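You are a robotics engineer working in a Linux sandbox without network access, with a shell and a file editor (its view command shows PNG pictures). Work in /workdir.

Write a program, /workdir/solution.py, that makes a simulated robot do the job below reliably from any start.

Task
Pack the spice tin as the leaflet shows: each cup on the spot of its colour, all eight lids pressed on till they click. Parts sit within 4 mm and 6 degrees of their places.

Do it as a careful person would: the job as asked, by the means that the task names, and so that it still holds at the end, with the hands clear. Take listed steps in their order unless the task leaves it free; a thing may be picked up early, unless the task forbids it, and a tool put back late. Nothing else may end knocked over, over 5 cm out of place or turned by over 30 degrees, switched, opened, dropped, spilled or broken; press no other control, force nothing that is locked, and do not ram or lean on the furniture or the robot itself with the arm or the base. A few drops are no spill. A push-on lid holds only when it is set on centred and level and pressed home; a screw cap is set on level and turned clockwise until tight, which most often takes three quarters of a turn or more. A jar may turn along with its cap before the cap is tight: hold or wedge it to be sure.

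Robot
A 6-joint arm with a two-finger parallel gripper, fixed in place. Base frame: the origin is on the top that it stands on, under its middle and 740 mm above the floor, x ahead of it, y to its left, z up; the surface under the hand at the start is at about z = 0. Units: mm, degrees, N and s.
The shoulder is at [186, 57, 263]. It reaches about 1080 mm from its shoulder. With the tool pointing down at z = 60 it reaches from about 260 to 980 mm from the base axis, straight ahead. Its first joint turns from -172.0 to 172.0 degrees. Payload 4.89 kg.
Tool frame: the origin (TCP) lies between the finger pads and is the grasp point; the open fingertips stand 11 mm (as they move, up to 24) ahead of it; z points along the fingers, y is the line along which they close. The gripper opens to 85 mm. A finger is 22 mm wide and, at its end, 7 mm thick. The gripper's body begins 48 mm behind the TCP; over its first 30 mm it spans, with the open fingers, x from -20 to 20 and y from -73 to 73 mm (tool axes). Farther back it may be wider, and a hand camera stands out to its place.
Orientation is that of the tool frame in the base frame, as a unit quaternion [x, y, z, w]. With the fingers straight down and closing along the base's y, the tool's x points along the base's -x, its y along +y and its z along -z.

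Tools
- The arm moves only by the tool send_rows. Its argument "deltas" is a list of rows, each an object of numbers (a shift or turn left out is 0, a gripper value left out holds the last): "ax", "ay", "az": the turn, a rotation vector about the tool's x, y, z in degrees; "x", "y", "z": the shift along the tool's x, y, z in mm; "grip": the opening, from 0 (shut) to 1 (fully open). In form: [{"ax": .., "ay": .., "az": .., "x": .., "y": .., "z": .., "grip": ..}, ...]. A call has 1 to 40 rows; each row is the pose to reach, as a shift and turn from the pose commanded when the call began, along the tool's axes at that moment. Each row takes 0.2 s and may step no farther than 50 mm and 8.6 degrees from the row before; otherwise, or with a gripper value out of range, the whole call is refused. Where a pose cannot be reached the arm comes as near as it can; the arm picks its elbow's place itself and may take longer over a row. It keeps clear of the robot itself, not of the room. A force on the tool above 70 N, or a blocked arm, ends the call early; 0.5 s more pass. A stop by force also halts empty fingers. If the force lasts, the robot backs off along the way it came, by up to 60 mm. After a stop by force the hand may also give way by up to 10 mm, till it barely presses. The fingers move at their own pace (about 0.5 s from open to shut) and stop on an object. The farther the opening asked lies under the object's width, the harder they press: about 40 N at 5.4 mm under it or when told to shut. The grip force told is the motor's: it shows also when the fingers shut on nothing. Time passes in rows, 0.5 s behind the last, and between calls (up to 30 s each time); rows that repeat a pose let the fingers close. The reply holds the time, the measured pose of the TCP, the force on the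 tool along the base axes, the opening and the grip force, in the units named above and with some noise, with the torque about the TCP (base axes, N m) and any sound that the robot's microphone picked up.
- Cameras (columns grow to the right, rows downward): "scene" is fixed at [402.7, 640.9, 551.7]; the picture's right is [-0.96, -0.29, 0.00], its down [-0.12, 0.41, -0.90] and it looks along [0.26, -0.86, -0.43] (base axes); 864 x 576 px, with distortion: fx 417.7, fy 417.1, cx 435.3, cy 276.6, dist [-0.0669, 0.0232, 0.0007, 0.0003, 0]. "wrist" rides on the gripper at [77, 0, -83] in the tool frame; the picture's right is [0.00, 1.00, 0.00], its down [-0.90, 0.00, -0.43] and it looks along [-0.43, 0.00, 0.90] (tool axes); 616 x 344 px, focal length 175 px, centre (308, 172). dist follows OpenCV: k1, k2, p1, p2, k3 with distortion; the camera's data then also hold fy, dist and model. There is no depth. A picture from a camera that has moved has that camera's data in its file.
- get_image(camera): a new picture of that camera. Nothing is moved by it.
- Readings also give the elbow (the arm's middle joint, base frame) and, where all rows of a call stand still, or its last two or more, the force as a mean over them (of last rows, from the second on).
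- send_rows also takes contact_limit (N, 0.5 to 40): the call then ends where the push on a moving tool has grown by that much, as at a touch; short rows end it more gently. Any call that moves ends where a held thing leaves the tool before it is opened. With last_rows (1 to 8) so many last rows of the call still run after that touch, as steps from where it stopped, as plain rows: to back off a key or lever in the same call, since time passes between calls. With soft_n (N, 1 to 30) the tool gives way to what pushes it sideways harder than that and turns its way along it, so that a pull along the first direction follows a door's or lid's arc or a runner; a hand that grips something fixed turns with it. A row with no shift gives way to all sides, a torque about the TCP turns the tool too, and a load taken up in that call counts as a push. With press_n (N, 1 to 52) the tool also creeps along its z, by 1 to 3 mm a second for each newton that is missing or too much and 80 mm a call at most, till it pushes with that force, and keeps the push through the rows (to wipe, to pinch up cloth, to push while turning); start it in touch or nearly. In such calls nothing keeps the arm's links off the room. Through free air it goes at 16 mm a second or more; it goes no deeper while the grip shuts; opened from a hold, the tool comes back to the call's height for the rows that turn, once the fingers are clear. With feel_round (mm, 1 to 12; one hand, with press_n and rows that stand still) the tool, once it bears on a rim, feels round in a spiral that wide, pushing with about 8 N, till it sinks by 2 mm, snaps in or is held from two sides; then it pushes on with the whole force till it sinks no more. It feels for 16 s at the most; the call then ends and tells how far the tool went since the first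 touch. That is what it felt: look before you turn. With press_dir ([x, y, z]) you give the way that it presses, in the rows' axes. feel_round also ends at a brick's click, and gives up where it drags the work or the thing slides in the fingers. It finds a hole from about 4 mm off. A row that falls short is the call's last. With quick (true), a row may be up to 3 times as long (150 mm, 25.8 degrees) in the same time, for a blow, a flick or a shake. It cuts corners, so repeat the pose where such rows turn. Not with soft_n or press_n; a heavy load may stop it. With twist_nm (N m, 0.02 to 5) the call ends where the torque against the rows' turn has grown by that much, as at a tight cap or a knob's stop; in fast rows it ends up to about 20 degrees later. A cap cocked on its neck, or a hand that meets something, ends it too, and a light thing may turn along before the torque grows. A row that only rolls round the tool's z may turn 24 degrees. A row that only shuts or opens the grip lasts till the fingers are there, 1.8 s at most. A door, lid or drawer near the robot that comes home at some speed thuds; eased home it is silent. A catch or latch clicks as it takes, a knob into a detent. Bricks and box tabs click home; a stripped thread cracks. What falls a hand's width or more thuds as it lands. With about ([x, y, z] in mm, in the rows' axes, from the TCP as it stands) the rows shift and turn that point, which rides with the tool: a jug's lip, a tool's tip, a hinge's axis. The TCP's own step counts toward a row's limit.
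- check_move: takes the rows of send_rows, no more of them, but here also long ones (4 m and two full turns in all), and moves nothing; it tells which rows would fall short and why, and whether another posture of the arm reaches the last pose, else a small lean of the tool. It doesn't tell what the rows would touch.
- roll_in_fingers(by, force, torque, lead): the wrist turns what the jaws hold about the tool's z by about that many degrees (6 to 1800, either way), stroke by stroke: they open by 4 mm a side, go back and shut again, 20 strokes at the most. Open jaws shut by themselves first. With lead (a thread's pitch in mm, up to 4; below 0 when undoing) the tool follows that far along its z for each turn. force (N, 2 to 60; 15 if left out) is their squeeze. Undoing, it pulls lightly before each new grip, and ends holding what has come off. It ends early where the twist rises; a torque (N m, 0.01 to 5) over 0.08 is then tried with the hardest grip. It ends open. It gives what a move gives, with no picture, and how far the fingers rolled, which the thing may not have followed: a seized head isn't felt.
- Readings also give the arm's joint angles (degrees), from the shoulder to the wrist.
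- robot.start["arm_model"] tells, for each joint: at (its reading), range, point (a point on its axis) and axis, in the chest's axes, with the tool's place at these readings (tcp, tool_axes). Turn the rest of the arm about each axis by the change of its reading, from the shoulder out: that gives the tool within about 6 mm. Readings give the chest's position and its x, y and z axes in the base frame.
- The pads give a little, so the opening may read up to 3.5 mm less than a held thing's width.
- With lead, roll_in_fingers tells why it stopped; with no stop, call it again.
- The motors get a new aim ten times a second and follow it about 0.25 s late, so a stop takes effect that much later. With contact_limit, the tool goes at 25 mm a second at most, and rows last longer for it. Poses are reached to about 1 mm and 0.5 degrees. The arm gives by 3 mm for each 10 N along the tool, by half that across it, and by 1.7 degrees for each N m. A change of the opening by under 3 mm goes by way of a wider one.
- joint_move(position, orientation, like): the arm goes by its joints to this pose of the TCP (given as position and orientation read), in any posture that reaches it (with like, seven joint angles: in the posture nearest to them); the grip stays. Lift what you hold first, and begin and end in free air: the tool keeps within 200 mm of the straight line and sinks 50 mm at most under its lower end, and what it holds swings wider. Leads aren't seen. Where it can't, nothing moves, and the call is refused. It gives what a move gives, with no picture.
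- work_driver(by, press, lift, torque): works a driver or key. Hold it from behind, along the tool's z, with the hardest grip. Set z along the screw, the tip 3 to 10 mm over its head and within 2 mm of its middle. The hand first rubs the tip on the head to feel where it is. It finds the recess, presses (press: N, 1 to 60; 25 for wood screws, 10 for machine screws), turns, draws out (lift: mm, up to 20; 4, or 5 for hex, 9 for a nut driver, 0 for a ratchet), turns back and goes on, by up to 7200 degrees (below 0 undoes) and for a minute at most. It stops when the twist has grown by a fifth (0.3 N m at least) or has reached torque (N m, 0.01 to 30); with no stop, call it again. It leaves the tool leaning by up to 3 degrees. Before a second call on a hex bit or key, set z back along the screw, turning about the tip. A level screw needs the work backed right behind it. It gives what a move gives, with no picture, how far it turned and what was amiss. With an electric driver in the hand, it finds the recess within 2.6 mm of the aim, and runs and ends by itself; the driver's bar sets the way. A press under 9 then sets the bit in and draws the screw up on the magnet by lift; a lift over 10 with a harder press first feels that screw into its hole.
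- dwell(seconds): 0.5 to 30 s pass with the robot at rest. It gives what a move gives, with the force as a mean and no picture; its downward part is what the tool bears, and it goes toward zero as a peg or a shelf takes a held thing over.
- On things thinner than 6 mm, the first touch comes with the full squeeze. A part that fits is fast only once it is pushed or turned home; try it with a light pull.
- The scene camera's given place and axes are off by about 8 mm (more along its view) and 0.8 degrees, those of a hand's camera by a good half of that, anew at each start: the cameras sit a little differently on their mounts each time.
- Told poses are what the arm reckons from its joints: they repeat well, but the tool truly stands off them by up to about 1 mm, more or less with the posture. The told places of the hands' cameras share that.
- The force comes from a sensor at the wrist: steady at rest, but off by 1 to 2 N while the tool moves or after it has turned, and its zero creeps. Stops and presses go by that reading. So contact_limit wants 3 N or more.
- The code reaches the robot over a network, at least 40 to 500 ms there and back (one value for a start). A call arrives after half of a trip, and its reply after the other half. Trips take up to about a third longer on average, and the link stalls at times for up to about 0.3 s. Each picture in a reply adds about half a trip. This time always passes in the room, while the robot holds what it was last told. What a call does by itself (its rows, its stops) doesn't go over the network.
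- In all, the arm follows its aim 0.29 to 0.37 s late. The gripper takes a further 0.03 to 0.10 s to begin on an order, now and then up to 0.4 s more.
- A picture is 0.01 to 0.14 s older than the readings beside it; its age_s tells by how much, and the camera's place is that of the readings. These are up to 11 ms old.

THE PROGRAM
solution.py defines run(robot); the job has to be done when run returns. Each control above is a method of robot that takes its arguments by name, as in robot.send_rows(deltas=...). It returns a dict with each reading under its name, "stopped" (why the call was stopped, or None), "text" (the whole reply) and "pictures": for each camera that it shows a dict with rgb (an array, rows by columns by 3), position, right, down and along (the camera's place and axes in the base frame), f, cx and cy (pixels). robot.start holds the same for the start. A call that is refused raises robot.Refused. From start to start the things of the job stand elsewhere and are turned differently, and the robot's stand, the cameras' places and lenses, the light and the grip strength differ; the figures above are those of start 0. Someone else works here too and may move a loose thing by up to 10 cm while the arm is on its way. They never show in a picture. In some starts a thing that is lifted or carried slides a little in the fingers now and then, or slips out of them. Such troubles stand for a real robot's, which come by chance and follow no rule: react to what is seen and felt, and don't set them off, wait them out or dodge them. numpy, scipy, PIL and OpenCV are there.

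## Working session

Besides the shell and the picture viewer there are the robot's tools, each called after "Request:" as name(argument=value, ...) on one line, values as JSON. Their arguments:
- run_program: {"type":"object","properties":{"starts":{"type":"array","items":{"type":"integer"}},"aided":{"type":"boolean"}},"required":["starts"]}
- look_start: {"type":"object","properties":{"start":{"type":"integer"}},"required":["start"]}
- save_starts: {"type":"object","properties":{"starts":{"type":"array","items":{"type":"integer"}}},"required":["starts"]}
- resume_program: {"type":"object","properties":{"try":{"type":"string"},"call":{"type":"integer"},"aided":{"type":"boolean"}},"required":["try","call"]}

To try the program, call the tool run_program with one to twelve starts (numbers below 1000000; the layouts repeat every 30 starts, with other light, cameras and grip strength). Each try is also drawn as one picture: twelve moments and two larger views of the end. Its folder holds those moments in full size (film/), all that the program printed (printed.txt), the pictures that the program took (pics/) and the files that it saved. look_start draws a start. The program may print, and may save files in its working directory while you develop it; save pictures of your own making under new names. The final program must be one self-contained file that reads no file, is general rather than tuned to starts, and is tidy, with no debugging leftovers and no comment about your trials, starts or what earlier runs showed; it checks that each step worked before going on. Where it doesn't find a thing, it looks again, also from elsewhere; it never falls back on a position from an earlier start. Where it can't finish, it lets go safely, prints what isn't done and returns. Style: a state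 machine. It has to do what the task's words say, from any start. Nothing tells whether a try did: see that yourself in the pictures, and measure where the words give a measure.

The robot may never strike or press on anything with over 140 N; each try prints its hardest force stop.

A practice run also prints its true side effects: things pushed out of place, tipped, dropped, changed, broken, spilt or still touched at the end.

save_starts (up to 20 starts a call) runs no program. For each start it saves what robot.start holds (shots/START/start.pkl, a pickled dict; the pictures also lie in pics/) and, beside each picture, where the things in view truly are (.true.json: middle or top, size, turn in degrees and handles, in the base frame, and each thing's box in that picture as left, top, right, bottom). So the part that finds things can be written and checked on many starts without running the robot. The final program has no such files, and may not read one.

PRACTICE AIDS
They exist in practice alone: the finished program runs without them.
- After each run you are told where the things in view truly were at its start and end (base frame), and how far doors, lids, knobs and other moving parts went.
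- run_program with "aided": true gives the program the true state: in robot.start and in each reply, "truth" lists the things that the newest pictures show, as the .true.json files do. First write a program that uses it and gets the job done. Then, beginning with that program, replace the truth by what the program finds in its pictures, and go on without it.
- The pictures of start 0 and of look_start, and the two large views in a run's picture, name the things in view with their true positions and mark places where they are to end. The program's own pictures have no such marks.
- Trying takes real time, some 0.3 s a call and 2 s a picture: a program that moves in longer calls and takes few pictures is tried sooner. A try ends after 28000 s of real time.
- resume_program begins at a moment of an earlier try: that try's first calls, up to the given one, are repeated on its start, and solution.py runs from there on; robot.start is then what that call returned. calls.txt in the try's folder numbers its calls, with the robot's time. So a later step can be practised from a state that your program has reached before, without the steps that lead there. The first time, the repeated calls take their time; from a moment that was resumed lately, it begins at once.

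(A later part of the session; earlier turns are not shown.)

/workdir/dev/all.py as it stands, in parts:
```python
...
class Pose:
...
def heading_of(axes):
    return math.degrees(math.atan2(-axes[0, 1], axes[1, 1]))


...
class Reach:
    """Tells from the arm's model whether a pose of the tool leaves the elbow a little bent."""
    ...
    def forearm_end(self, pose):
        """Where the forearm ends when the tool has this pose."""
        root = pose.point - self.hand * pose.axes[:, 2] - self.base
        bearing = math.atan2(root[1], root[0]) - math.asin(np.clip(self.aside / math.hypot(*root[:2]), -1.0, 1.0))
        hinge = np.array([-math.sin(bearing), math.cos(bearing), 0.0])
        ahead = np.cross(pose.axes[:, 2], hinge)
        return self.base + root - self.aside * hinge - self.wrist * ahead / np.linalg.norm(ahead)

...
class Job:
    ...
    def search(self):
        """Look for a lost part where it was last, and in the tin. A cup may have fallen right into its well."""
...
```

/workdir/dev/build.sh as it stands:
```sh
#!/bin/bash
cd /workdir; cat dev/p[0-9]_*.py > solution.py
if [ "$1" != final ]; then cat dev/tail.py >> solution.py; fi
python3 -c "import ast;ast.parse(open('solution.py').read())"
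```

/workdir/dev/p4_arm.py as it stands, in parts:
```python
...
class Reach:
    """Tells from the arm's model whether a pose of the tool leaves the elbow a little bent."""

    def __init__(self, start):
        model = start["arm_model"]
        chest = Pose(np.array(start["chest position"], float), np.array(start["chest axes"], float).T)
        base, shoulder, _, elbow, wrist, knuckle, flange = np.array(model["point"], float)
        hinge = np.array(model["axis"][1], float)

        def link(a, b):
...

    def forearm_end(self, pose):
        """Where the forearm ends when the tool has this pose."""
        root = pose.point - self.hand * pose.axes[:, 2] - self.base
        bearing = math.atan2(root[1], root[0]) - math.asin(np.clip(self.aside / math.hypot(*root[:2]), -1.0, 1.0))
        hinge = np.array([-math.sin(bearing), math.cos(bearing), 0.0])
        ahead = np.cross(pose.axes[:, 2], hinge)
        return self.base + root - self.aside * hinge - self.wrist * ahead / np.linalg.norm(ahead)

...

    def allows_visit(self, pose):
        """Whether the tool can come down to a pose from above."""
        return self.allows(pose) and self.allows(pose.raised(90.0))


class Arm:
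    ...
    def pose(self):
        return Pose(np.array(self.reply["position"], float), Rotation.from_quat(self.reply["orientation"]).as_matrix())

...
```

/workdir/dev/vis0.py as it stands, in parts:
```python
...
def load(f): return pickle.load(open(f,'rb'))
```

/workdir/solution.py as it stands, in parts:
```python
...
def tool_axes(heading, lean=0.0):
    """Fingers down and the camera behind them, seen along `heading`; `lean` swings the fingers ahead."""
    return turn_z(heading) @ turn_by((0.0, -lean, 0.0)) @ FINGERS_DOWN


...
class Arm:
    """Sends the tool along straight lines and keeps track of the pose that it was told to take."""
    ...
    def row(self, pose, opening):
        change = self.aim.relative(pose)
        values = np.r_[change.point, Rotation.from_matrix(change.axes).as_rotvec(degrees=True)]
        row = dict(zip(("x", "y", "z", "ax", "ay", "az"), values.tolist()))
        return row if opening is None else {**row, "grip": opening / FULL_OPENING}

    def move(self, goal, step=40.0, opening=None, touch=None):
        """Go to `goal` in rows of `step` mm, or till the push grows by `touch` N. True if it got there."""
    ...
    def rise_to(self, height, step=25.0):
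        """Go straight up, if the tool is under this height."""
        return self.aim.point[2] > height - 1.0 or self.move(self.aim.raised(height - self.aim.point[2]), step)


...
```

```bash
cd /workdir; for s in 3694 22; do echo == $s; grep -n -A400 "yellow cup" runs/028_start$s/trace.txt | cut -c1-250 | sed -n 1,62p; done
```

```text
== 3694
28: 74 choose_step>locate ======== yellow cup t=138.6
29- 74 locate>take at [865.1 -10.4  49.2] tilt 0 true [865. -10.  30.] head -10->-10 lean 0 hold [-3.   0.   2.5] depth 17 open 73.0
30- 76 take>carry 
31-   FAULT lay: no way 900 62 140 0.0
32- 81 carry>line_up 
33- 83 line_up>set_down slid [0.1 0.5 0.3] tilt 0.3 w 57.2 est-true [-0.1  0.6  1.4] tt 0 tin-true [-0.3 -0.3] gap 2.5
34-     [87] [635.4 -35.1  55.9] w 57.2 lim 4.0 ['stopped in row 11: TOUCH']
35- 84 set_down>release over seat -0.2
36- 89 check>choose_step tin [700.4 -35.3] -0.0 cup off [ 0.  -0.3]
37- 92 choose_step>locate ======== orange cup t=173.5
38- 92 locate>take at [ 865.1 -100.3   49.2] tilt 0 true [ 865. -100.   30.] head -70->-70 lean 0 hold [-3.   0.   2.5] depth 17 open 73.0
39- 94 take>carry 
40- 99 carry>line_up 
41-101 line_up>set_down slid [ 0.1 -0.1 -0. ] tilt 0.0 w 57.2 est-true [ 0.1 -0.2  1.2] tt 0 tin-true [ 0.2 -0.3] gap 2.9
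42-     [107] [668.7  21.6  56.1] w 57.2 lim 4.0 ['stopped in row 11: TOUCH']
43-104 set_down>release over seat 0.3
44-109 check>choose_step tin [700.2 -35.4] -0.2 cup off [ 0.6 -0.1]
45-112 choose_step>locate ======== blue cup t=209.8
46-112 locate>take at [955.1 -10.2  49.2] tilt 0 true [955. -10.  30.] head 50->50 lean 0 hold [3.  0.  2.5] depth 17 open 73.0
47-114 take>carry 
48-   FAULT lay 930 -10 100 tilt -63
49-     [124] [928.2  -6.4 133.9] w 57.2 lim 6.0 ["out of reach, approached as far as the arm can: row 1 (row 1: the arm would meet the robot's body"]
50-     [125] [961.3 -51.4  67.7] w 76.4 lim None ['the forearm leant on something, up to 300 N', 'heard: thud', 'hardest press of base, trunk or arm so far: 238 N', 'stops so far: 1, the hardest at 428 N', 'stopped in row 3: the force on the tool pa
51-     [126] [964.1 -51.4  69.4] w 75.1 lim None ['the forearm leant on something, up to 96 N', 'hardest press of base, trunk or arm so far: 238 N', 'stops so far: 2, the hardest at 428 N', 'stopped in row 1: the arm was blocked (forearm on somethin
52-     [127] [962.  -56.9  68.8] w 75.9 lim None ['the forearm leant on something, up to 57 N', 'hardest press of base, trunk or arm so far: 238 N', 'stops so far: 3, the hardest at 428 N', "stopped in row 3: the arm was blocked (arm near the robot'
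53-126 search>locate 
54-     [129] [962.1 -54.7  72.6] w 75.7 lim None ['the forearm leant on something, up to 52 N', 'hardest press of base, trunk or arm so far: 238 N', 'stops so far: 4, the hardest at 428 N', 'stopped in row 1: the arm was blocked (forearm on somethin
55-128 locate>locate at [ 996.4 -133.1   49.2] tilt 0 true [ 997. -135.   30.] head 0->40 lean 8 hold [-3.   0.   2.7] depth 17 open 73.0
56-     [130] [961.3 -59.1  85.7] w 76.4 lim None ['the forearm leant on something, up to 50 N', 'hardest press of base, trunk or arm so far: 238 N', 'stops so far: 5, the hardest at 428 N', "stopped in row 3: the arm was blocked (arm near the robot'
57-129 locate>locate at [ 996.4 -133.1   49.2] tilt 0 true [ 997. -135.   30.] head 0->40 lean 8 hold [-3.   0.   2.7] depth 17 open 73.0
58-     [131] [961.2 -59.5  85.4] w 76.4 lim None ['hardest press of base, trunk or arm so far: 238 N', 'stops so far: 6, the hardest at 428 N', "stopped in row 2: the arm was blocked (arm near the robot's body)"]
59-130 locate>locate at [ 996.4 -133.1   49.2] tilt 0 true [ 997. -135.   30.] head 0->40 lean 8 hold [-3.   0.   2.7] depth 17 open 73.0
60-     [132] [961.  -60.3  86.5] w 76.4 lim None ['hardest press of base, trunk or arm so far: 238 N', 'stops so far: 7, the hardest at 428 N', "stopped in row 2: the arm was blocked (arm near the robot's body)"]
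61-131 locate>locate at [ 996.4 -133.1   49.2] tilt 0 true [ 997. -135.   30.] head 0->40 lean 8 hold [-3.   0.   2.7] depth 17 open 73.0
62-     [133] [961.6 -60.7 111.3] w 76.4 lim None ['hardest press of base, trunk or arm so far: 238 N', 'stops so far: 7, the hardest at 428 N']
63-     [134] [857.4 -50.2 111.9] w 76.4 lim None ['hardest press of base, trunk or arm so far: 238 N', 'stops so far: 7, the hardest at 428 N']
64-     [135] [925.8 -92.8 113.1] w 85.3 lim None ['out of reach, approached as far as the arm can: row 8 (row 8: joint 3 at its end (1 is at the shoulder)', 'hardest press of base, trunk or arm so far: 238 N', 'stops so far: 7, the hardest at 428 N'
65-132 locate>locate at [ 996.4 -133.1   49.2] tilt 0 true [ 997. -135.   30.] head 0->40 lean 8 hold [-3.   0.   2.7] depth 17 open 73.0
66-     [136] [835.7 -69.7 112.9] w 85.3 lim None ['hardest press of base, trunk or arm so far: 238 N', 'stops so far: 7, the hardest at 428 N']
67-     [137] [ 992.9 -133.1  113.6] w 85.3 lim None ['hardest press of base, trunk or arm so far: 238 N', 'stops so far: 7, the hardest at 428 N']
68-135 locate>take at [ 997.6 -135.    49.2] tilt 0 true [ 997. -135.   30.] head 0->40 lean 8 hold [-3.   0.   2.7] depth 17 open 73.0
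69-     [139] [ 994.7 -135.2   80.3] w 73.3 lim None ['hardest press of base, trunk or arm so far: 238 N', 'stops so far: 7, the hardest at 428 N']
70-     [141] [ 994.6 -134.5   51.8] w 73.3 lim 6.0 ['hardest press of base, trunk or arm so far: 238 N', 'stops so far: 7, the hardest at 428 N']
71-     [142] [ 994.7 -134.6   52.2] w 57.2 lim None ['hardest press of base, trunk or arm so far: 238 N', 'stops so far: 7, the hardest at 428 N']
72-138 take>carry 
73-     [144] [ 994.7 -134.4  134.3] w 57.2 lim None ['hardest press of base, trunk or arm so far: 238 N', 'stops so far: 7, the hardest at 428 N']
74-     [145] [729.   16.4 133.9] w 57.2 lim None ['hardest press of base, trunk or arm so far: 238 N', 'stops so far: 7, the hardest at 428 N']
75-143 carry>line_up 
76-     [147] [711.6 -26.1 133.6] w 57.2 lim None ['hardest press of base, trunk or arm so far: 238 N', 'stops so far: 7, the hardest at 428 N']
77-     [149] [712.4 -74.5 134.4] w 57.2 lim None ['hardest press of base, trunk or arm so far: 238 N', 'stops so far: 7, the hardest at 428 N']
78-145 line_up>carry slid [ 0.8 -0.1  0.5] tilt 0.6 w 57.2 est-true [ 0.3 -0.1  1.3] tt 0 tin-true [ 0.6 -0. ] gap 2.8
79-     [151] [732.9 -33.2 134. ] w 57.2 lim None ['hardest press of base, trunk or arm so far: 238 N', 'stops so far: 7, the hardest at 428 N']
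80-150 carry>line_up 
81-151 line_up>set_down slid [0.5 0.3 0.3] tilt 0.3 w 57.2 est-true [0.  0.  1.2] tt 1 tin-true [0.5 0.1] gap 2.9
82-     [153] [732.8 -33.2 133.8] w 57.2 lim None ['hardest press of base, trunk or arm so far: 238 N', 'stops so far: 7, the hardest at 428 N']
83-     [154] [732.3 -33.6  65.6] w 57.2 lim 6.0 ['hardest press of base, trunk or arm so far: 238 N', 'stops so far: 7, the hardest at 428 N']
84-     [155] [732.2 -33.7  56.2] w 57.2 lim 4.0 ['hardest press of base, trunk or arm so far: 238 N', 'stops so far: 7, the hardest at 428 N', 'stopped in row 10: TOUCH']
85-152 set_down>release over seat 0.3
86-     [156] [732.3 -33.7  56.2] w 63.2 lim None ['hardest press of base, trunk or arm so far: 238 N', 'stops so far: 7, the hardest at 428 N']
87-     [157] [732.7 -33.7  78.2] w 63.2 lim None ['hardest press of base, trunk or arm so far: 238 N', 'stops so far: 7, the hardest at 428 N']
88-     [158] [732.5 -33.7 113. ] w 63.2 lim None ['hardest press of base, trunk or arm so far: 238 N', 'stops so far: 7, the hardest at 428 N']
89-     [159] [713.  -73.7 113.9] w 85.3 lim None ['hardest press of base, trunk or arm so far: 238 N', 'stops so far: 7, the hardest at 428 N']
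== 22
28: 73 choose_step>locate ======== yellow cup t=133.8
29- 73 locate>take at [867.5 -13.4  49. ] tilt 0 true [867. -13.  30.] head -20->-20 lean 0 hold [3.  0.  2.5] depth 17 open 73.0
30- 75 take>carry 
31-   FAULT lay: no way 900 62 140 0.0
32- 80 carry>line_up 
33- 82 line_up>set_down slid [-0.  -0.1 -0. ] tilt 0.0 w 56.7 est-true [ 0.6 -1.   0.8] tt 0 tin-true [ 0.3 -1.4] gap 2.3
34-     [86] [642.2 -28.9  56.1] w 56.7 lim 4.0 ['stopped in row 11: TOUCH']
35- 83 set_down>release over seat 0.5
36- 88 check>choose_step tin [701.9 -31.1] -2.7 cup off [0.5 0.5]
37- 91 choose_step>locate ======== orange cup t=167.8
38- 91 locate>take at [ 863.6 -103.3   49. ] tilt 0 true [ 863. -103.   30.] head -80->-80 lean 0 hold [3.  0.  2.5] depth 17 open 73.0
39- 93 take>carry 
40- 98 carry>line_up 
41-100 line_up>set_down slid [-0.1  0.  -0.3] tilt 0.0 w 56.3 est-true [ 0.7 -0.   2. ] tt 0 tin-true [ 0.1 -0.6] gap 2.2
42-     [104] [673.8  22.3  56. ] w 56.3 lim 4.0 ['stopped in row 11: TOUCH']
43-101 set_down>release over seat 0.6
44-106 check>choose_step tin [701.8 -31.2] -2.9 cup off [0.7 0.6]
45-109 choose_step>locate ======== blue cup t=200.0
46-109 locate>take at [957.6 -17.8  49.1] tilt 0 true [957. -17.  30.] head 40->40 lean 0 hold [0.  0.  2.5] depth 17 open 73.0
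47-111 take>carry 
48-   FAULT lay 930 -10 100 tilt -63
49-     [121] [928.1  -7.7 128.9] w 56.7 lim 6.0 ["out of reach, approached as far as the arm can: row 2 (row 2: the arm would meet the robot's body"]
50-     [122] [959.6 -51.4  60.9] w 74.9 lim None ['the forearm leant on something, up to 243 N', 'hardest press of base, trunk or arm so far: 237 N', 'stops so far: 1, the hardest at 458 N', 'stopped in row 3: the force on the tool passed its limit 
51-     [123] [964.7 -45.2  73. ] w 78.0 lim None ['out of reach, approached as far as the arm can: row 1 (row 1: joint 5 at its end (1 is at the shoulder)', 'the forearm leant on something, up to 240 N', 'hardest press of base, trunk or arm so far: 
52-     [124] [965.1 -45.5  73.8] w 77.7 lim None ['out of reach, approached as far as the arm can: row 1 (row 1: joint 3, 5 at its end (1 is at the shoulder)', 'the forearm leant on something, up to 54 N', 'hardest press of base, trunk or arm so far
53-123 search>locate 
54-     [126] [965.2 -45.3  72.4] w 78.0 lim None ['out of reach, approached as far as the arm can: row 1 (row 1: joint 3, 5 at its end (1 is at the shoulder)', 'the forearm leant on something, up to 20 N', 'hardest press of base, trunk or arm so far
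55-125 locate>locate at [ 955.1 -102.8   49.1] tilt 0 true [ 955. -103.   30.] head 40->40 lean 0 hold [0.  0.  2.5] depth 17 open 73.0
56-     [127] [965.2 -45.2  72.4] w 78.0 lim None ['out of reach, approached as far as the arm can: row 1 (row 1: joint 3, 5 at its end (1 is at the shoulder)', 'the forearm leant on something, up to 19 N', 'hardest press of base, trunk or arm so far
57-126 locate>locate at [ 955.1 -102.8   49.1] tilt 0 true [ 955. -103.   30.] head 40->40 lean 0 hold [0.  0.  2.5] depth 17 open 73.0
58-     [128] [965.2 -45.2  73.4] w 78.0 lim None ['out of reach, approached as far as the arm can: row 1 (row 1: joint 3, 5 at its end (1 is at the shoulder)', 'the forearm leant on something, up to 20 N', 'hardest press of base, trunk or arm so far
59-127 locate>locate at [ 955.1 -102.8   49.1] tilt 0 true [ 955. -103.   30.] head 40->40 lean 0 hold [0.  0.  2.5] depth 17 open 73.0
60-     [129] [964.9 -45.1  74.6] w 77.7 lim None ['out of reach, approached as far as the arm can: row 1 (row 1: joint 3, 5 at its end (1 is at the shoulder)', 'the forearm leant on something, up to 22 N', 'hardest press of base, trunk or arm so far
61-128 locate>locate at [ 955.1 -102.8   49.1] tilt 0 true [ 955. -103.   30.] head 40->40 lean 0 hold [0.  0.  2.5] depth 17 open 73.0
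62-     [130] [964.8 -45.2  74. ] w 77.7 lim None ['out of reach, approached as far as the arm can: row 1 (row 1: joint 3, 5 at its end (1 is at the shoulder)', 'the forearm leant on something, up to 25 N', 'hardest press of base, trunk or arm so far
63-129 locate>locate at [ 955.1 -102.8   49.1] tilt 0 true [ 955. -103.   30.] head 40->40 lean 0 hold [0.  0.  2.5] depth 17 open 73.0
64-     [131] [964.8 -45.2  74.1] w 77.7 lim None ['out of reach, approached as far as the arm can: row 1 (row 1: joint 3, 5 at its end (1 is at the shoulder)', 'the forearm leant on something, up to 25 N', 'hardest press of base, trunk or arm so far
65-130 locate>locate at [ 955.1 -102.8   49.1] tilt 0 true [ 955. -103.   30.] head 40->40 lean 0 hold [0.  0.  2.5] depth 17 open 73.0
66-     [132] [965.3 -45.   72.8] w 78.0 lim None ['out of reach, approached as far as the arm can: row 1 (row 1: joint 3, 5 at its end (1 is at the shoulder)', 'the forearm leant on something, up to 25 N', 'hardest press of base, trunk or arm so far
67-131 locate>locate at [ 955.1 -102.8   49.1] tilt 0 true [ 955. -103.   30.] head 40->40 lean 0 hold [0.  0.  2.5] depth 17 open 73.0
68-     [133] [965.3 -45.   72.5] w 78.0 lim None ['out of reach, approached as far as the arm can: row 1 (row 1: joint 3, 5 at its end (1 is at the shoulder)', 'the forearm leant on something, up to 25 N', 'hardest press of base, trunk or arm so far
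69-132 locate>locate at [ 955.1 -102.8   49.1] tilt 0 true [ 955. -103.   30.] head 40->40 lean 0 hold [0.  0.  2.5] depth 17 open 73.0
70-     [134] [965.3 -45.   72.5] w 78.0 lim None ['out of reach, approached as far as the arm can: row 1 (row 1: joint 3, 5 at its end (1 is at the shoulder)', 'the forearm leant on something, up to 25 N', 'hardest press of base, trunk or arm so far
71-133 locate>locate at [ 955.1 -102.8   49.1] tilt 0 true [ 955. -103.   30.] head 40->40 lean 0 hold [0.  0.  2.5] depth 17 open 73.0
72-     [135] [965.3 -45.   72.4] w 78.0 lim None ['out of reach, approached as far as the arm can: row 1 (row 1: joint 3, 5 at its end (1 is at the shoulder)', 'the forearm leant on something, up to 25 N', 'hardest press of base, trunk or arm so far
73-134 locate>locate at [ 955.1 -102.8   49.1] tilt 0 true [ 955. -103.   30.] head 40->40 lean 0 hold [0.  0.  2.5] depth 17 open 73.0
74-     [136] [965.1 -44.9  73.3] w 77.7 lim None ['out of reach, approached as far as the arm can: row 1 (row 1: joint 3, 5 at its end (1 is at the shoulder)', 'the forearm leant on something, up to 25 N', 'hardest press of base, trunk or arm so far
75-135 locate>locate at [ 955.1 -102.8   49.1] tilt 0 true [ 955. -103.   30.] head 40->40 lean 0 hold [0.  0.  2.5] depth 17 open 73.0
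76-     [137] [964.9 -45.1  74.2] w 77.7 lim None ['out of reach, approached as far as the arm can: row 1 (row 1: joint 3, 5 at its end (1 is at the shoulder)', 'the forearm leant on something, up to 25 N', 'hardest press of base, trunk or arm so far
77-136 locate>locate at [ 955.1 -102.8   49.1] tilt 0 true [ 955. -103.   30.] head 40->40 lean 0 hold [0.  0.  2.5] depth 17 open 73.0
78-     [138] [964.9 -45.1  74.2] w 77.7 lim None ['out of reach, approached as far as the arm can: row 1 (row 1: joint 3, 5 at its end (1 is at the shoulder)', 'the forearm leant on something, up to 25 N', 'hardest press of base, trunk or arm so far
79-137 locate>locate at [ 955.1 -102.8   49.1] tilt 0 true [ 955. -103.   30.] head 40->40 lean 0 hold [0.  0.  2.5] depth 17 open 73.0
80-     [139] [965.1 -45.1  72.7] w 78.0 lim None ['out of reach, approached as far as the arm can: row 1 (row 1: joint 3, 5 at its end (1 is at the shoulder)', 'the forearm leant on something, up to 25 N', 'hardest press of base, trunk or arm so far
81-138 locate>locate at [ 955.1 -102.8   49.1] tilt 0 true [ 955. -103.   30.] head 40->40 lean 0 hold [0.  0.  2.5] depth 17 open 73.0
82-     [140] [965.1 -45.1  72.5] w 78.0 lim None ['out of reach, approached as far as the arm can: row 1 (row 1: joint 3, 5 at its end (1 is at the shoulder)', 'the forearm leant on something, up to 25 N', 'hardest press of base, trunk or arm so far
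83-139 locate>locate at [ 955.1 -102.8   49.1] tilt 0 true [ 955. -103.   30.] head 40->40 lean 0 hold [0.  0.  2.5] depth 17 open 73.0
84-     [141] [965.1 -45.1  72.4] w 78.0 lim None ['out of reach, approached as far as the arm can: row 1 (row 1: joint 3, 5 at its end (1 is at the shoulder)', 'the forearm leant on something, up to 25 N', 'hardest press of base, trunk or arm so far
85-140 locate>locate at [ 955.1 -102.8   49.1] tilt 0 true [ 955. -103.   30.] head 40->40 lean 0 hold [0.  0.  2.5] depth 17 open 73.0
86-     [142] [965.1 -45.1  72.3] w 78.0 lim None ['out of reach, approached as far as the arm can: row 1 (row 1: joint 3, 5 at its end (1 is at the shoulder)', 'the forearm leant on something, up to 25 N', 'hardest press of base, trunk or arm so far
87-141 locate>locate at [ 955.1 -102.8   49.1] tilt 0 true [ 955. -103.   30.] head 40->40 lean 0 hold [0.  0.  2.5] depth 17 open 73.0
88-     [143] [964.9 -45.1  73.7] w 77.7 lim None ['out of reach, approached as far as the arm can: row 1 (row 1: joint 3, 5 at its end (1 is at the shoulder)', 'the forearm leant on something, up to 25 N', 'hardest press of base, trunk or arm so far
89-142 locate>locate at [ 955.1 -102.8   49.1] tilt 0 true [ 955. -103.   30.] head 40->40 lean 0 hold [0.  0.  2.5] depth 17 open 73.0
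```

```bash
cd /workdir; cat > dev/t29.py <<'EOF'
exec(open('/workdir/dev/load.py').read())
for d,ks in (('runs/028_start3694',range(120,128)),('runs/028_start22',range(117,124))):
    L=pickle.load(open(d+'/log.pkl','rb')); R=Reach(L[0][2])
    for k in ks:
        c,kw,o=L[k]
        if c!='send_rows': continue
        P=Pose(np.array(o['position']),Rotation.from_quat(o['orientation']).as_matrix())
        print(k,P.point,'z',P.axes[:,2],'head %.0f'%heading_of(P.axes),o['joint angles'],'fe',R.forearm_end(P),len(kw['deltas']),{a:round(b,1) for a,b in kw['deltas'][-1].items()})
        print('     ',[x[:400] for x in o['text'].split('\n') if 'reach' in x or 'stopped' in x or 'allow' in x])
print(L[0][2]['arm_model'])
import glob
for f in sorted(glob.glob('runs/0*/log.pkl')):
    L=pickle.load(open(f,'rb'))
    J=np.array([o['joint angles'] for c,kw,o in L if c=='send_rows'])
    body=sum("robot's body" in o['text'] for c,kw,o in L if c=='send_rows')
    if f>'runs/019': print(f[5:-8],J.min(0),J.max(0),body)
EOF
python3 dev/t29.py
```

```text
120 [957.1  -8.4 134.3] z [ 0.  0. -1.] head 50 [-9.2, 68.9, 0.0, 27.0, 96.0, 89.9, -59.2] fe [ 836.65 -125.02  376.2 ] 5 {'x': 0.0, 'y': -0.0, 'z': -82.2, 'ax': 0.0, 'ay': 0.0, 'az': 0.0}
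      ["joints allow a turn about the tool's z of: [230.0, -110.0]"]
121 [854.1 -18.7 133.9] z [ 0.  0. -1.] head 50 [-11.1, 49.9, 0.0, 64.4, 114.4, 89.9, -61.2] fe [ 729.78 -131.19  375.81] 5 {'x': 74.4, 'y': 71.7, 'z': -0.1, 'ax': 0.0, 'ay': 0.0, 'az': 0.0}
      ["joints allow a turn about the tool's z of: [230.0, -110.0]"]
122 [928.3  -7.1 134.1] z [ 0.14 -0.87 -0.47] head 99 [4.7, 69.8, 0.0, 46.8, 124.9, 151.5, -99.2] fe [807.05  61.91 234.4 ] 12 {'x': -57.8, 'y': -49.6, 'z': 0.2, 'ax': 27.3, 'ay': 58.8, 'az': -44.7}
      ["joints allow a turn about the tool's z of: [130.0, 0.0]"]
123 [928.2  -6.4 133.9] z [ 0.14 -0.87 -0.47] head 99 [4.8, 70.0, 0.0, 46.7, 124.8, 151.9, -99.1] fe [806.88  63.27 232.48] 2 {'x': -0.1, 'y': -0.5, 'z': -0.2, 'ax': 0.3, 'ay': 0.5, 'az': -0.2}
      ["joints allow a turn about the tool's z of: [130.0, 0.0]"]
124 [928.2  -6.4 133.9] z [ 0.14 -0.87 -0.47] head 99 [4.8, 70.0, 0.0, 46.7, 124.8, 151.9, -99.1] fe [806.88  63.27 232.48] 15 {'x': -60.1, 'y': -0.4, 'z': 31.1, 'ax': 0.3, 'ay': 0.3, 'az': -0.2}
      ["out of reach, approached as far as the arm can: row 1 (row 1: the arm would meet the robot's body; short by 5.0 mm and 0.0 degrees)", "joints allow a turn about the tool's z of: [130.0, 0.0]"]
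125 [961.3 -51.4  67.7] z [ 0.06 -0.99 -0.13] head 88 [3.5, 96.2, 0.0, 11.8, 109.9, 172.3, -53.5] fe [854.17  48.21  97.01] 3 {'grip': 0.9}
      ["joints allow a turn about the tool's z of: [0.0, 0.0]", 'stopped in row 3: the force on the tool passed its limit at 428 N (the readings are from after the stop); the commanded pose is now the measured one']
126 [964.1 -51.4  69.4] z [ 0.08 -0.99 -0.13] head 87 [3.5, 99.2, 0.0, 7.4, 116.2, 172.1, -56.1] fe [853.89  47.93  86.05] 8 {'x': 62.0, 'y': -0.1, 'z': -32.6, 'ax': 0.0, 'ay': 0.0, 'az': 0.0}
      ["joints allow a turn about the tool's z of: [0.0, 0.0]", 'stopped in row 1: the arm was blocked (forearm on something outside); the commanded pose is now the measured one']
127 [962.  -56.9  68.8] z [ 0.08 -0.99 -0.13] head 86 [3.1, 97.9, 0.0, 10.5, 120.1, 172.2, -53.7] fe [851.91  43.11  81.16] 3 {'x': 31.4, 'y': -30.0, 'z': -5.9, 'ax': 0.0, 'ay': 0.0, 'az': 0.0}
      ["joints allow a turn about the tool's z of: [0.0, 0.0]", "stopped in row 3: the arm was blocked (arm near the robot's body); the commanded pose is now the measured one"]
117 [957.6 -17.3 134.2] z [-0. -0. -1.] head 40 [-9.6, 69.3, 0.0, 26.2, 95.4, 90.2, -49.5] fe [ 837.3  -131.91  376.46] 5 {'x': 0.0, 'y': 0.0, 'z': -82.2, 'ax': 0.0, 'ay': 0.0, 'az': 0.0}
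      ["joints allow a turn about the tool's z of: [220.0, -120.0]"]
118 [855.5 -23.6 134.4] z [ 0. -0. -1.] head 40 [-11.3, 50.1, 0.0, 63.8, 114.0, 90.2, -51.2] fe [ 730.74 -134.43  376.2 ] 5 {'x': 81.9, 'y': 61.5, 'z': 0.1, 'ax': 0.0, 'ay': 0.0, 'az': 0.0}
      ["joints allow a turn about the tool's z of: [220.0, -120.0]"]
119 [928.   -7.7 133.5] z [ 0.14 -0.87 -0.47] head 99 [4.7, 69.9, 0.0, 46.6, 124.3, 151.8, -98.8] fe [807.19  61.63 233.62] 13 {'x': -66.8, 'y': -35.8, 'z': 0.3, 'ax': 32.9, 'ay': 56.8, 'az': -53.7}
      ["joints allow a turn about the tool's z of: [130.0, 0.0]"]
120 [928.1  -7.7 133.6] z [ 0.14 -0.87 -0.47] head 99 [4.7, 69.9, 0.0, 46.6, 124.3, 151.7, -98.8] fe [807.43  61.73 233.68] 2 {'x': 0.1, 'y': -0.6, 'z': 0.1, 'ax': 0.4, 'ay': 0.4, 'az': -0.2}
      ["joints allow a turn about the tool's z of: [130.0, 0.0]"]
121 [928.1  -7.7 128.9] z [ 0.14 -0.87 -0.47] head 99 [4.7, 70.2, 0.0, 47.1, 125.9, 151.6, -99.9] fe [805.88  61.29 227.88] 14 {'x': -57.5, 'y': -0.6, 'z': 30.0, 'ax': 0.4, 'ay': 0.4, 'az': -0.2}
      ["out of reach, approached as far as the arm can: row 2 (row 2: the arm would meet the robot's body; short by 5.0 mm and 0.0 degrees)", "joints allow a turn about the tool's z of: [130.0, 0.0]"]
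122 [959.6 -51.4  60.9] z [ 0.07 -0.99 -0.13] head 88 [3.5, 97.0, 0.0, 12.0, 113.7, 172.4, -54.3] fe [851.08  48.06  84.63] 3 {'grip': 0.9}
      ["joints allow a turn about the tool's z of: [0.0, 0.0]", 'stopped in row 3: the force on the tool passed its limit at 458 N (the readings are from after the stop); the commanded pose is now the measured one']
123 [964.7 -45.2  73. ] z [ 0.11 -0.99 -0.13] head 86 [3.8, 103.0, 0.0, 1.1, 121.7, 172.3, -52.8] fe [852.75  53.33  72.91] 8 {'x': 61.7, 'y': 0.0, 'z': -33.0, 'ax': 0.0, 'ay': 0.0, 'az': 0.0}
      ['out of reach, approached as far as the arm can: row 1 (row 1: joint 5 at its end (1 is at the shoulder); short by 10.0 mm and 0.0 degrees)', "joints allow a turn about the tool's z of: [0.0, 0.0]", 'stopped in row 1: the arm was blocked (forearm on something outside); the commanded pose is now the measured one']
{'at': [18.25, 8.13, 0.0, 94.91, 103.05, 90.01, 18.31], 'range': [[-170.0, 170.0], [-95.0, 112.0], [0.0, 0.0], [2.0, 164.0], [-66.0, 273.0], [-170.0, 170.0], [-175.0, 175.0]], 'point': [[60.0, 0.0, 0.0], [16.8, 131.1, 0.0], [16.8, 131.1, 0.0], [114.9, 25.5, 420.8], [477.6, 145.1, 332.3], [437.8, 265.7, 332.3], [532.8, 297.0, 232.3]], 'axis': [[0.0, 0.0, 1.0], [-0.3131, 0.9497, 0.0], [0.0, 0.0, 0.0], [-0.3131, 0.9497, 0.0], [0.3131, -0.9497, 0.0], [-0.9497, -0.3131, -0.0002], [0.0002, -0.0002, -1.0]], 'slides': [False, False, False, False, False, False, False], 'tcp': [532.8, 296.9, 90.3], 'tool_axes': [[-1.0, 0.0011, -0.0002], [0.0011, 1.0, -0.0002], [0.0002, -0.0002, -1.0]]}
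019_start112 [ -29.5  -16.5    0.    17.1   86.1   81.7 -115. ] [  2.1  81.9   0.  141.6 172.9 108.1 127.5] 0
019_start113 [ -24.9  -12.7    0.    18.5   87.3   82.6 -112.7] [ 13.2  81.3   0.  141.7 174.6 104.9 127.4] 0
019_start117 [ -25.1  -12.7    0.    15.8   88.3   82.3 -113.2] [  9.3  82.2   0.  141.7 173.7 104.8 126.5] 0
019_start118 [ -31.6    3.8    0.    17.7   88.5   76.2 -114. ] [  0.2  81.1   0.  140.9 172.3 109.7 118.5] 0
019_start133 [ -25.2    3.1    0.    19.4   89.1   82.1 -113.7] [  0.   81.7   0.  141.6 174.7 109.6 118.7] 0
019_start140 [ -25.7    2.9    0.    16.6   88.2   82.5 -112.9] [  0.7  82.4   0.  142.5 171.2 106.2 117.2] 0
019_start141 [ -25.9  -18.6    0.    17.3   88.6   82.5 -113.5] [  0.8  80.6   0.  142.6 174.8 104.7 127.3] 0
019_start147 [ -25.1    3.1    0.    15.3   89.2   82.3 -113.8] [  0.6  82.5   0.  141.7 172.4 104.9 126.9] 0
019_start157 [ -23.7    2.9    0.    16.6   89.4   83.  -112.1] [  1.8  81.8   0.  142.1 172.8 104.8 128.2] 0
019_start169 [ -25.3  -10.1    0.    16.8   87.9   82.  -113.7] [  0.2  82.3   0.  141.7 170.7 104.7 126.5] 0
019_start173 [ -25.1    3.1    0.    18.    88.2   82.1 -113.4] [  0.5  81.5   0.  141.7 174.5 104.6 127.2] 0
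019_start179 [ -25.4    2.5    0.    15.8   88.4   82.1 -113.7] [  0.   82.1   0.  141.7 171.2 104.7 126.9] 0
020_start117 [ -20.4  -12.7    0.    15.7   88.7   82.4 -119.4] [  9.3  82.2   0.  125.5 172.2 104.8 126.9] 0
020_start20 [ -20.1    3.     0.    18.2   88.4   82.7 -118.5] [  6.5  81.2   0.  125.4 172.1 106.1 117. ] 0
020_start24 [ -31.4   -8.     0.    17.2   87.9   82.3 -118.9] [ -2.2  82.1   0.  125.6 170.9 104.7 126.4] 0
021_start117 [ -29.3  -12.7    0.    17.8   88.5   80.1 -120.8] [  9.3  81.9   0.  141.4 174.2 109.5 120.6] 0
021_start20 [ -28.8   -6.6    0.    17.8   88.2   82.9 -118.7] [  6.5  79.3   0.  128.4 174.9  94.7  83.8] 0
021_start24 [ -31.4   -7.9    0.    17.6   88.2   82.3 -119.2] [ -0.9  82.    0.  128.4 170.8  95.2  83.2] 0
022_start117 [ -24.9  -12.7    0.    19.6   89.    79.3 -120.5] [  9.3  81.7   0.  146.  173.9 109.6 118.7] 0
022_start20 [ -29.    -6.5    0.    18.6   88.7   82.7 -118.8] [  6.5  79.3   0.  128.4 175.2  95.   85.2] 0
022_start24 [ -31.4   -7.9    0.    18.    88.3   79.3 -119.2] [  0.2  82.9   0.  142.2 170.8 104.7 126.7] 0
023_start20 [ -28.7   -6.5    0.    18.    88.    82.5 -118.7] [  6.5  79.2   0.  128.4 175.3  95.1  89.7] 0
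023_start22 [ -22.9    3.3    0.    17.    88.1   76.4 -118.7] [  2.5  83.3   0.  141.6 171.7 116.4 128.9] 0
026_start3694 [ -25.5   -8.6    0.    18.2   88.7   82.3 -113.2] [ 29.8  81.5   0.  141.7 173.5 104.9 126.8] 0
027_start22 [ -20.1    3.2    0.     1.1   87.9   79.4 -113.8] [-11.1  82.1   0.  125.  172.  103.   86.3] 0
027_start3694 [ -27.9   -8.6    0.     1.1   66.3   40.6 -115.3] [ 29.8  81.7   0.  141.8 193.9 117.5 147.9] 0
028_start22 [ -19.9    3.1    0.     1.    87.8   82.2 -113. ] [  4.7 103.    0.  125.1 171.6 172.4 129.1] 1
028_start3694 [ -30.2   -8.6    0.     3.    75.    81.  -113.3] [ 29.8  99.2   0.  142.4 173.6 172.3 126.7] 5
```

```bash
cd /workdir; dev/build.sh final; cat >> solution.py <<'EOF'


def run(robot):
    import re
    arm = Arm(robot); reach = Reach(robot.start); out = open('map.txt', 'w')
    arm.rise_to(345.0)
    for x in (450.0, 700.0, 900.0):
        arm.move(Pose(np.array([x, 0.0, 200.0]), tool_axes(0.0)), 45.0)
        for heading in range(-150, 151, 30):
            arm.move(Pose(np.array([x, 0.0, 200.0]), tool_axes(heading)), 45.0)
            res = []
            for z in (200.0, 45.0):
                for sign in (1, -1):
                    path = [Pose(np.array([x, 0.0, zz]), tool_axes(heading)) for zz in np.linspace(200, z, 5)]
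                    path += [Pose(np.array([x, 0.0, z]), tool_axes(heading, sign * lean)) for lean in range(5, 76, 5)]
                    r = robot.check_move(deltas=[arm.row(p, None) for p in path])
                    print(x, heading, z, sign, r['text'].replace('\n', ' | ')[:600], file=out)
        arm.move(Pose(np.array([x, 0.0, 200.0]), tool_axes(0.0)), 45.0)
    out.close()
EOF
```

```text
(no output)
```

Request:
run_program(starts=[22], aided=true)

```text
start 22: the program ran to its end; ended at 103 s after 171 calls; force stops 0; side effects: none; picture: runs/029_start22/film.png
truly, at the start (base frame, mm): spice tin middle [701.0, -30.0, 42.0], turned 177.0 degrees; white spice cup middle [1043.0, -111.0, 30.0], turned 177.0 degrees; yellow spice cup middle [867.0, -13.0, 30.0], turned 177.0 degrees; red spice cup middle [1051.0, 69.0, 30.0], turned 177.0 degrees; green spice cup middle [953.0, -107.0, 30.0], turned 177.0 degrees; blue spice cup middle [957.0, -17.0, 30.0], turned 177.0 degrees; orange spice cup middle [863.0, -103.0, 30.0], turned 177.0 degrees; small clear lid middle [978.0, 125.0, 22.0], turned 177.0 degrees; small clear lid middle [889.0, 129.0, 22.0], turned 177.0 degrees; small clear lid middle [799.0, 133.0, 22.0], turned 177.0 degrees; small clear lid middle [709.0, 137.0, 22.0], turned 177.0 degrees; small clear lid middle [619.0, 141.0, 22.0], turned 177.0 degrees; small clear lid middle [529.0, 145.0, 22.0], turned 177.0 degrees; small clear lid middle [439.0, 149.0, 22.0], turned 177.0 degrees; large window lid middle [452.0, -19.0, 31.0], turned 177.0 degrees
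truly, at the end (base frame, mm): spice tin middle [701.0, -30.0, 42.0], turned 177.0 degrees; white spice cup middle [1043.0, -111.0, 30.0], turned 177.0 degrees; yellow spice cup middle [867.0, -13.0, 30.0], turned 177.0 degrees; red spice cup middle [1051.0, 69.0, 30.0], turned 177.0 degrees; green spice cup middle [953.0, -107.0, 30.0], turned 177.0 degrees; black spice cup middle [1047.0, -21.0, 30.0], turned 177.0 degrees; blue spice cup middle [957.0, -17.0, 30.0], turned 177.0 degrees; orange spice cup middle [863.0, -103.0, 30.0], turned 177.0 degrees; small clear lid middle [978.0, 125.0, 22.0], turned 177.0 degrees; small clear lid middle [889.0, 129.0, 22.0], turned 177.0 degrees; small clear lid middle [799.0, 133.0, 22.0], turned 177.0 degrees; small clear lid middle [709.0, 137.0, 22.0], turned 177.0 degrees; small clear lid middle [619.0, 141.0, 22.0], turned 177.0 degrees; small clear lid middle [529.0, 145.0, 22.0], turned 177.0 degrees; small clear lid middle [439.0, 149.0, 22.0], turned 177.0 degrees; large window lid middle [452.0, -19.0, 31.0], turned 177.0 degrees
```

```bash
cd /workdir; head -c 1500 runs/029_start22/map.txt; echo; python3 - <<'EOF'
import re
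rows={}
for l in open('/workdir/runs/029_start22/map.txt'):
    x,h,z,s,t=l.split(' ',4)
    m=re.search(r'row (\d+): ([^;]*)',t)
    rows.setdefault((x,z,s),[]).append(f"{h}:"+(f"{(int(m.group(1))-5)*5}{'B' if 'body' in m.group(2) else 'j'+''.join(re.findall(r'joint ([0-9, ]+)',m.group(2))).replace(' ','')}" if m else 'ok'))
for k,v in rows.items(): print(k,' '.join(v))
EOF
```

```text
450.0 -150 200.0 1 every row is in reach
450.0 -150 200.0 -1 would fall short: row 15, 16, 17, 18, 19, 20 (row 15: the arm would meet the robot's body; short by 0.0 mm and 5.0 degrees; another posture of the arm reaches the last pose)
450.0 -150 45.0 1 every row is in reach
450.0 -150 45.0 -1 would fall short: row 13, 14, 15, 16, 17, 18, 19, 20 (row 13: the arm would meet the robot's body; short by 0.0 mm and 5.0 degrees; no clear posture reaches the last pose from here; it does with the tool turned by [3.0, 2.0, 14.0] degrees about the base axes)
450.0 -120 200.0 1 every row is in reach
450.0 -120 200.0 -1 every row is in reach
450.0 -120 45.0 1 every row is in reach
450.0 -120 45.0 -1 every row is in reach
450.0 -90 200.0 1 every row is in reach
450.0 -90 200.0 -1 every row is in reach
450.0 -90 45.0 1 every row is in reach
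450.0 -90 45.0 -1 every row is in reach
450.0 -60 200.0 1 would fall short: row 20 (row 20: the arm would meet the robot's body; short by 0.0 mm and 7.0 degrees; no clear posture reaches the last pose from here; it does with the tool turned by [13.0, 8.0, 0.0] degrees about the base axes)
450.0 -60 200.0 -1 every row is in reach
450.0 -60 45.0 1 would fall short: row 19, 20 (row 19: the arm would meet the robot's body; short by 0.0 mm and 5.0 degrees; no clear posture reaches the last pose from here; it does with the tool turned by [13.0, 8.0, 0.0] degrees about the base axes)
450.0 -60 45.0 -1 every row is in reach
450.0 -30 200.0 1 would fall short: ro
('450.0', '200.0', '1') -150:ok -120:ok -90:ok -60:75B -30:50B 0:40B 30:50B 60:ok 90:ok 120:ok 150:75j6
('450.0', '200.0', '-1') -150:50B -120:ok -90:ok -60:ok -30:ok 0:ok 30:ok 60:ok 90:ok 120:75B 150:50B
('450.0', '45.0', '1') -150:ok -120:ok -90:ok -60:70B -30:40B 0:35B 30:40B 60:ok 90:ok 120:ok 150:75j6
('450.0', '45.0', '-1') -150:40B -120:ok -90:ok -60:ok -30:ok 0:ok 30:ok 60:ok 90:ok 120:70B 150:40B
('700.0', '200.0', '1') -150:ok -120:ok -90:ok -60:ok -30:ok 0:ok 30:ok 60:ok 90:ok 120:ok 150:ok
('700.0', '200.0', '-1') -150:ok -120:ok -90:ok -60:ok -30:ok 0:70j3 30:ok 60:ok 90:ok 120:ok 150:ok
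('700.0', '45.0', '1') -150:ok -120:ok -90:ok -60:ok -30:ok 0:ok 30:ok 60:ok 90:ok 120:ok 150:ok
('700.0', '45.0', '-1') -150:ok -120:ok -90:ok -60:ok -30:ok 0:75j3 30:ok 60:ok 90:ok 120:ok 150:ok
('900.0', '200.0', '1') -150:25j3 -120:35j3 -90:ok -60:ok -30:ok 0:ok 30:ok 60:ok 90:ok 120:35j3 150:20j3
('900.0', '200.0', '-1') -150:ok -120:ok -90:ok -60:35j3 -30:20j3 0:20j3 30:25j3 60:35j3 90:ok 120:ok 150:ok
('900.0', '45.0', '1') -150:30j3 -120:45j3 -90:ok -60:ok -30:ok 0:ok 30:ok 60:ok 90:ok 120:40j3 150:30j3
('900.0', '45.0', '-1') -150:ok -120:ok -90:ok -60:40j3 -30:30j3 0:25j3 30:30j3 60:45j3 90:ok 120:ok 150:ok
```

```bash
cd /workdir; cat > dev/t30.py <<'EOF'
exec(open('/workdir/dev/load.py').read())
import re
L=pickle.load(open('runs/028_start22/log.pkl','rb')); R=Reach(L[0][2]); print(R.base,R.longest,R.aside)
for l in open('/workdir/runs/029_start22/map.txt'):
    x,h,z,s,t=l.split(' ',4); m=re.search(r'row (\d+): ([^;]*)',t)
    if m and 'body' in m.group(2):
        lean=(int(m.group(1))-5)*5*int(s); P=Pose(np.array([float(x),0,float(z)]),tool_axes(float(h),lean)); e=R.forearm_end(P)-R.base
        print(x,h,z,lean,e,round(np.linalg.norm(e)),round(math.hypot(*e[:2])))
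for f in sorted(glob.glob('runs/0*/log.pkl')):
    if not 'runs/019'<f<'runs/027': continue
    L=pickle.load(open(f,'rb')); R=Reach(L[0][2]); v=[]
    for c,kw,o in L:
        if c=='send_rows':
            P=Pose(np.array(o['position']),Rotation.from_quat(o['orientation']).as_matrix()); e=R.forearm_end(P)-R.base
            v.append((round(np.linalg.norm(e)),round(math.hypot(*e[:2])),round(math.degrees(math.acos(min(1,-P.axes[2,2]))))))
    v=np.array(v); print(f[5:-8],v.min(0),v.max(0))
EOF
python3 dev/t30.py
```

```text
[ 60.    0.2 263. ] 809.0852260305205 134.04610999999997
450.0 -150 200.0 -50 [ 62.6  -88.83  81.88] 136 109
450.0 -150 45.0 -40 [ 90.16 -97.13 -50.98] 142 133
450.0 -60 200.0 75 [237.58  56.12 -73.52] 255 244
450.0 -60 45.0 70 [ 229.75   49.58 -199.59] 308 235
450.0 -30 200.0 50 [138.98 -26.65  17.8 ] 143 142
450.0 -30 45.0 40 [148.67 -35.02 -95.25] 180 153
450.0 0 200.0 40 [ 90.15 -62.94  65.71] 128 110
450.0 0 45.0 35 [106.82 -67.52 -70.69] 145 126
450.0 30 200.0 50 [ 62.6  -88.83  81.88] 136 109
450.0 30 45.0 40 [ 90.16 -97.13 -50.98] 142 133
450.0 120 200.0 -75 [237.58  56.12 -73.52] 255 244
450.0 120 45.0 -70 [ 229.75   49.58 -199.59] 308 235
450.0 150 200.0 -50 [138.98 -26.65  17.8 ] 143 142
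450.0 150 45.0 -40 [148.67 -35.02 -95.25] 180 153
019_start112 [270 262   0] [808 806  25]
019_start113 [270 268   0] [807 804  25]
019_start117 [269 268   0] [809 806  25]
019_start118 [275 272   0] [807 804  25]
019_start133 [270 269   0] [805 803  25]
019_start140 [265 263   0] [808 806  25]
019_start141 [264 248   0] [807 806  25]
019_start147 [270 268   0] [810 807  25]
019_start157 [267 265   0] [809 806  25]
019_start169 [270 267   0] [808 806  25]
019_start173 [269 268   0] [808 804  25]
019_start179 [270 267   0] [809 806  25]
020_start117 [376 288   0] [809 807  26]
020_start20 [376 330   0] [807 805  25]
020_start24 [374 321   0] [808 805  25]
021_start117 [272 271   0] [807 803  25]
021_start20 [357 327   0] [807 801  25]
021_start24 [357 321   0] [807 805  25]
022_start117 [241 238   0] [805 803  25]
022_start20 [357 327   0] [807 801  25]
022_start24 [266 264   0] [807 805  26]
023_start20 [357 326   0] [807 801  25]
023_start22 [270 266   0] [808 807  30]
026_start3694 [270 267   0] [807 805  25]
```

```bash
cd /workdir; python3 - <<'EOF'
p='dev/p4_arm.py'; s=open(p).read()
old=s[s.index("    def forearm_end(self, pose):"):s.index("    def allows_visit(self, pose):")]
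new='''    def root(self, pose):
        """Where the tool's axis meets the wrist, from the shoulder."""
        return pose.point - self.hand * pose.axes[:, 2] - self.base

    def hinge(self, pose):
        """The direction of the elbow's axis."""
        x, y, _ = self.root(pose)
        bearing = math.atan2(y, x) - math.asin(np.clip(self.aside / math.hypot(x, y), -1.0, 1.0))
        return np.array([-math.sin(bearing), math.cos(bearing), 0.0])

    def forearm_end(self, pose):
        hinge = self.hinge(pose)
        ahead = np.cross(pose.axes[:, 2], hinge)
        return self.base + self.root(pose) - self.aside * hinge - self.wrist * ahead / np.linalg.norm(ahead)

    def allows(self, pose):
        """Whether the arm is neither stretched nor folded, and the hand isn't bent aside against the wrist."""
        stretch = np.linalg.norm(self.forearm_end(pose) - self.base) / self.longest
        return (0.25 < stretch <= 1.0 and abs(self.hinge(pose) @ pose.axes[:, 2]) < 0.6
                and math.hypot(*self.root(pose)[:2]) >= 1.5 * abs(self.aside))

'''
s=s.replace(old,new)
s=s.replace('"""Tells from the arm\'s model whether a pose of the tool leaves the elbow a little bent."""','"""Tells from the arm\'s model how the arm lies at a pose of the tool, and whether it can take it with ease."""')
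open(p,'w').write(s)
EOF
awk 'length>120{print FILENAME": "FNR}' dev/p*.py
dev/build.sh final; cat >> solution.py <<'EOF'


def run(robot):
    arm = Arm(robot); reach = Reach(robot.start); out = open('map.txt', 'w')
    arm.rise_to(345.0)
    for x, y in ((420.0, 130.0), (420.0, -100.0), (560.0, 0.0), (928.0, -6.0)):
        arm.move(Pose(np.array([x, y, 150.0]), tool_axes(0.0)), 45.0)
        for heading in range(-150, 151, 10):
            for sign in (1, -1):
                z = 30.0
                path = [Pose(np.array([x, y, z]), tool_axes(heading * k / 4)) for k in range(5)]
                path += [Pose(np.array([x, y, z]), tool_axes(heading, sign * lean)) for lean in np.arange(2.5, 71, 2.5)]
                r = robot.check_move(deltas=[arm.row(p, None) for p in path])
                mine = next((k + 1 for k, p in enumerate(path) if not reach.allows(p)), 99)
                print(x, y, heading, sign, mine, r['text'].replace('\n', ' | ')[:600], file=out)
    out.close()
EOF
```

```text
(no output)
```

Request:
run_program(starts=[22], aided=true)

```text
start 22: the program ran to its end; ended at 28 s after 252 calls; force stops 0; side effects: none; picture: runs/030_start22/film.png
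truly, at the start (base frame, mm): spice tin middle [701.0, -30.0, 42.0], turned 177.0 degrees; white spice cup middle [1043.0, -111.0, 30.0], turned 177.0 degrees; yellow spice cup middle [867.0, -13.0, 30.0], turned 177.0 degrees; red spice cup middle [1051.0, 69.0, 30.0], turned 177.0 degrees; green spice cup middle [953.0, -107.0, 30.0], turned 177.0 degrees; blue spice cup middle [957.0, -17.0, 30.0], turned 177.0 degrees; orange spice cup middle [863.0, -103.0, 30.0], turned 177.0 degrees; small clear lid middle [978.0, 125.0, 22.0], turned 177.0 degrees; small clear lid middle [889.0, 129.0, 22.0], turned 177.0 degrees; small clear lid middle [799.0, 133.0, 22.0], turned 177.0 degrees; small clear lid middle [709.0, 137.0, 22.0], turned 177.0 degrees; small clear lid middle [619.0, 141.0, 22.0], turned 177.0 degrees; small clear lid middle [529.0, 145.0, 22.0], turned 177.0 degrees; small clear lid middle [439.0, 149.0, 22.0], turned 177.0 degrees; large window lid middle [452.0, -19.0, 31.0], turned 177.0 degrees
truly, at the end (base frame, mm): spice tin middle [701.0, -30.0, 42.0], turned 177.0 degrees; white spice cup middle [1043.0, -111.0, 30.0], turned 177.0 degrees; yellow spice cup middle [867.0, -13.0, 30.0], turned 177.0 degrees; red spice cup middle [1051.0, 69.0, 30.0], turned 177.0 degrees; green spice cup middle [953.0, -107.0, 30.0], turned 177.0 degrees; black spice cup middle [1047.0, -21.0, 30.0], turned 177.0 degrees; blue spice cup middle [957.0, -17.0, 30.0], turned 177.0 degrees; orange spice cup middle [863.0, -103.0, 30.0], turned 177.0 degrees; small clear lid middle [978.0, 125.0, 22.0], turned 177.0 degrees; small clear lid middle [889.0, 129.0, 22.0], turned 177.0 degrees; small clear lid middle [799.0, 133.0, 22.0], turned 177.0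 degrees; small clear lid middle [709.0, 137.0, 22.0], turned 177.0 degrees; small clear lid middle [619.0, 141.0, 22.0], turned 177.0 degrees; small clear lid middle [529.0, 145.0, 22.0], turned 177.0 degrees; small clear lid middle [439.0, 149.0, 22.0], turned 177.0 degrees; large window lid middle [452.0, -19.0, 31.0], turned 177.0 degrees
```

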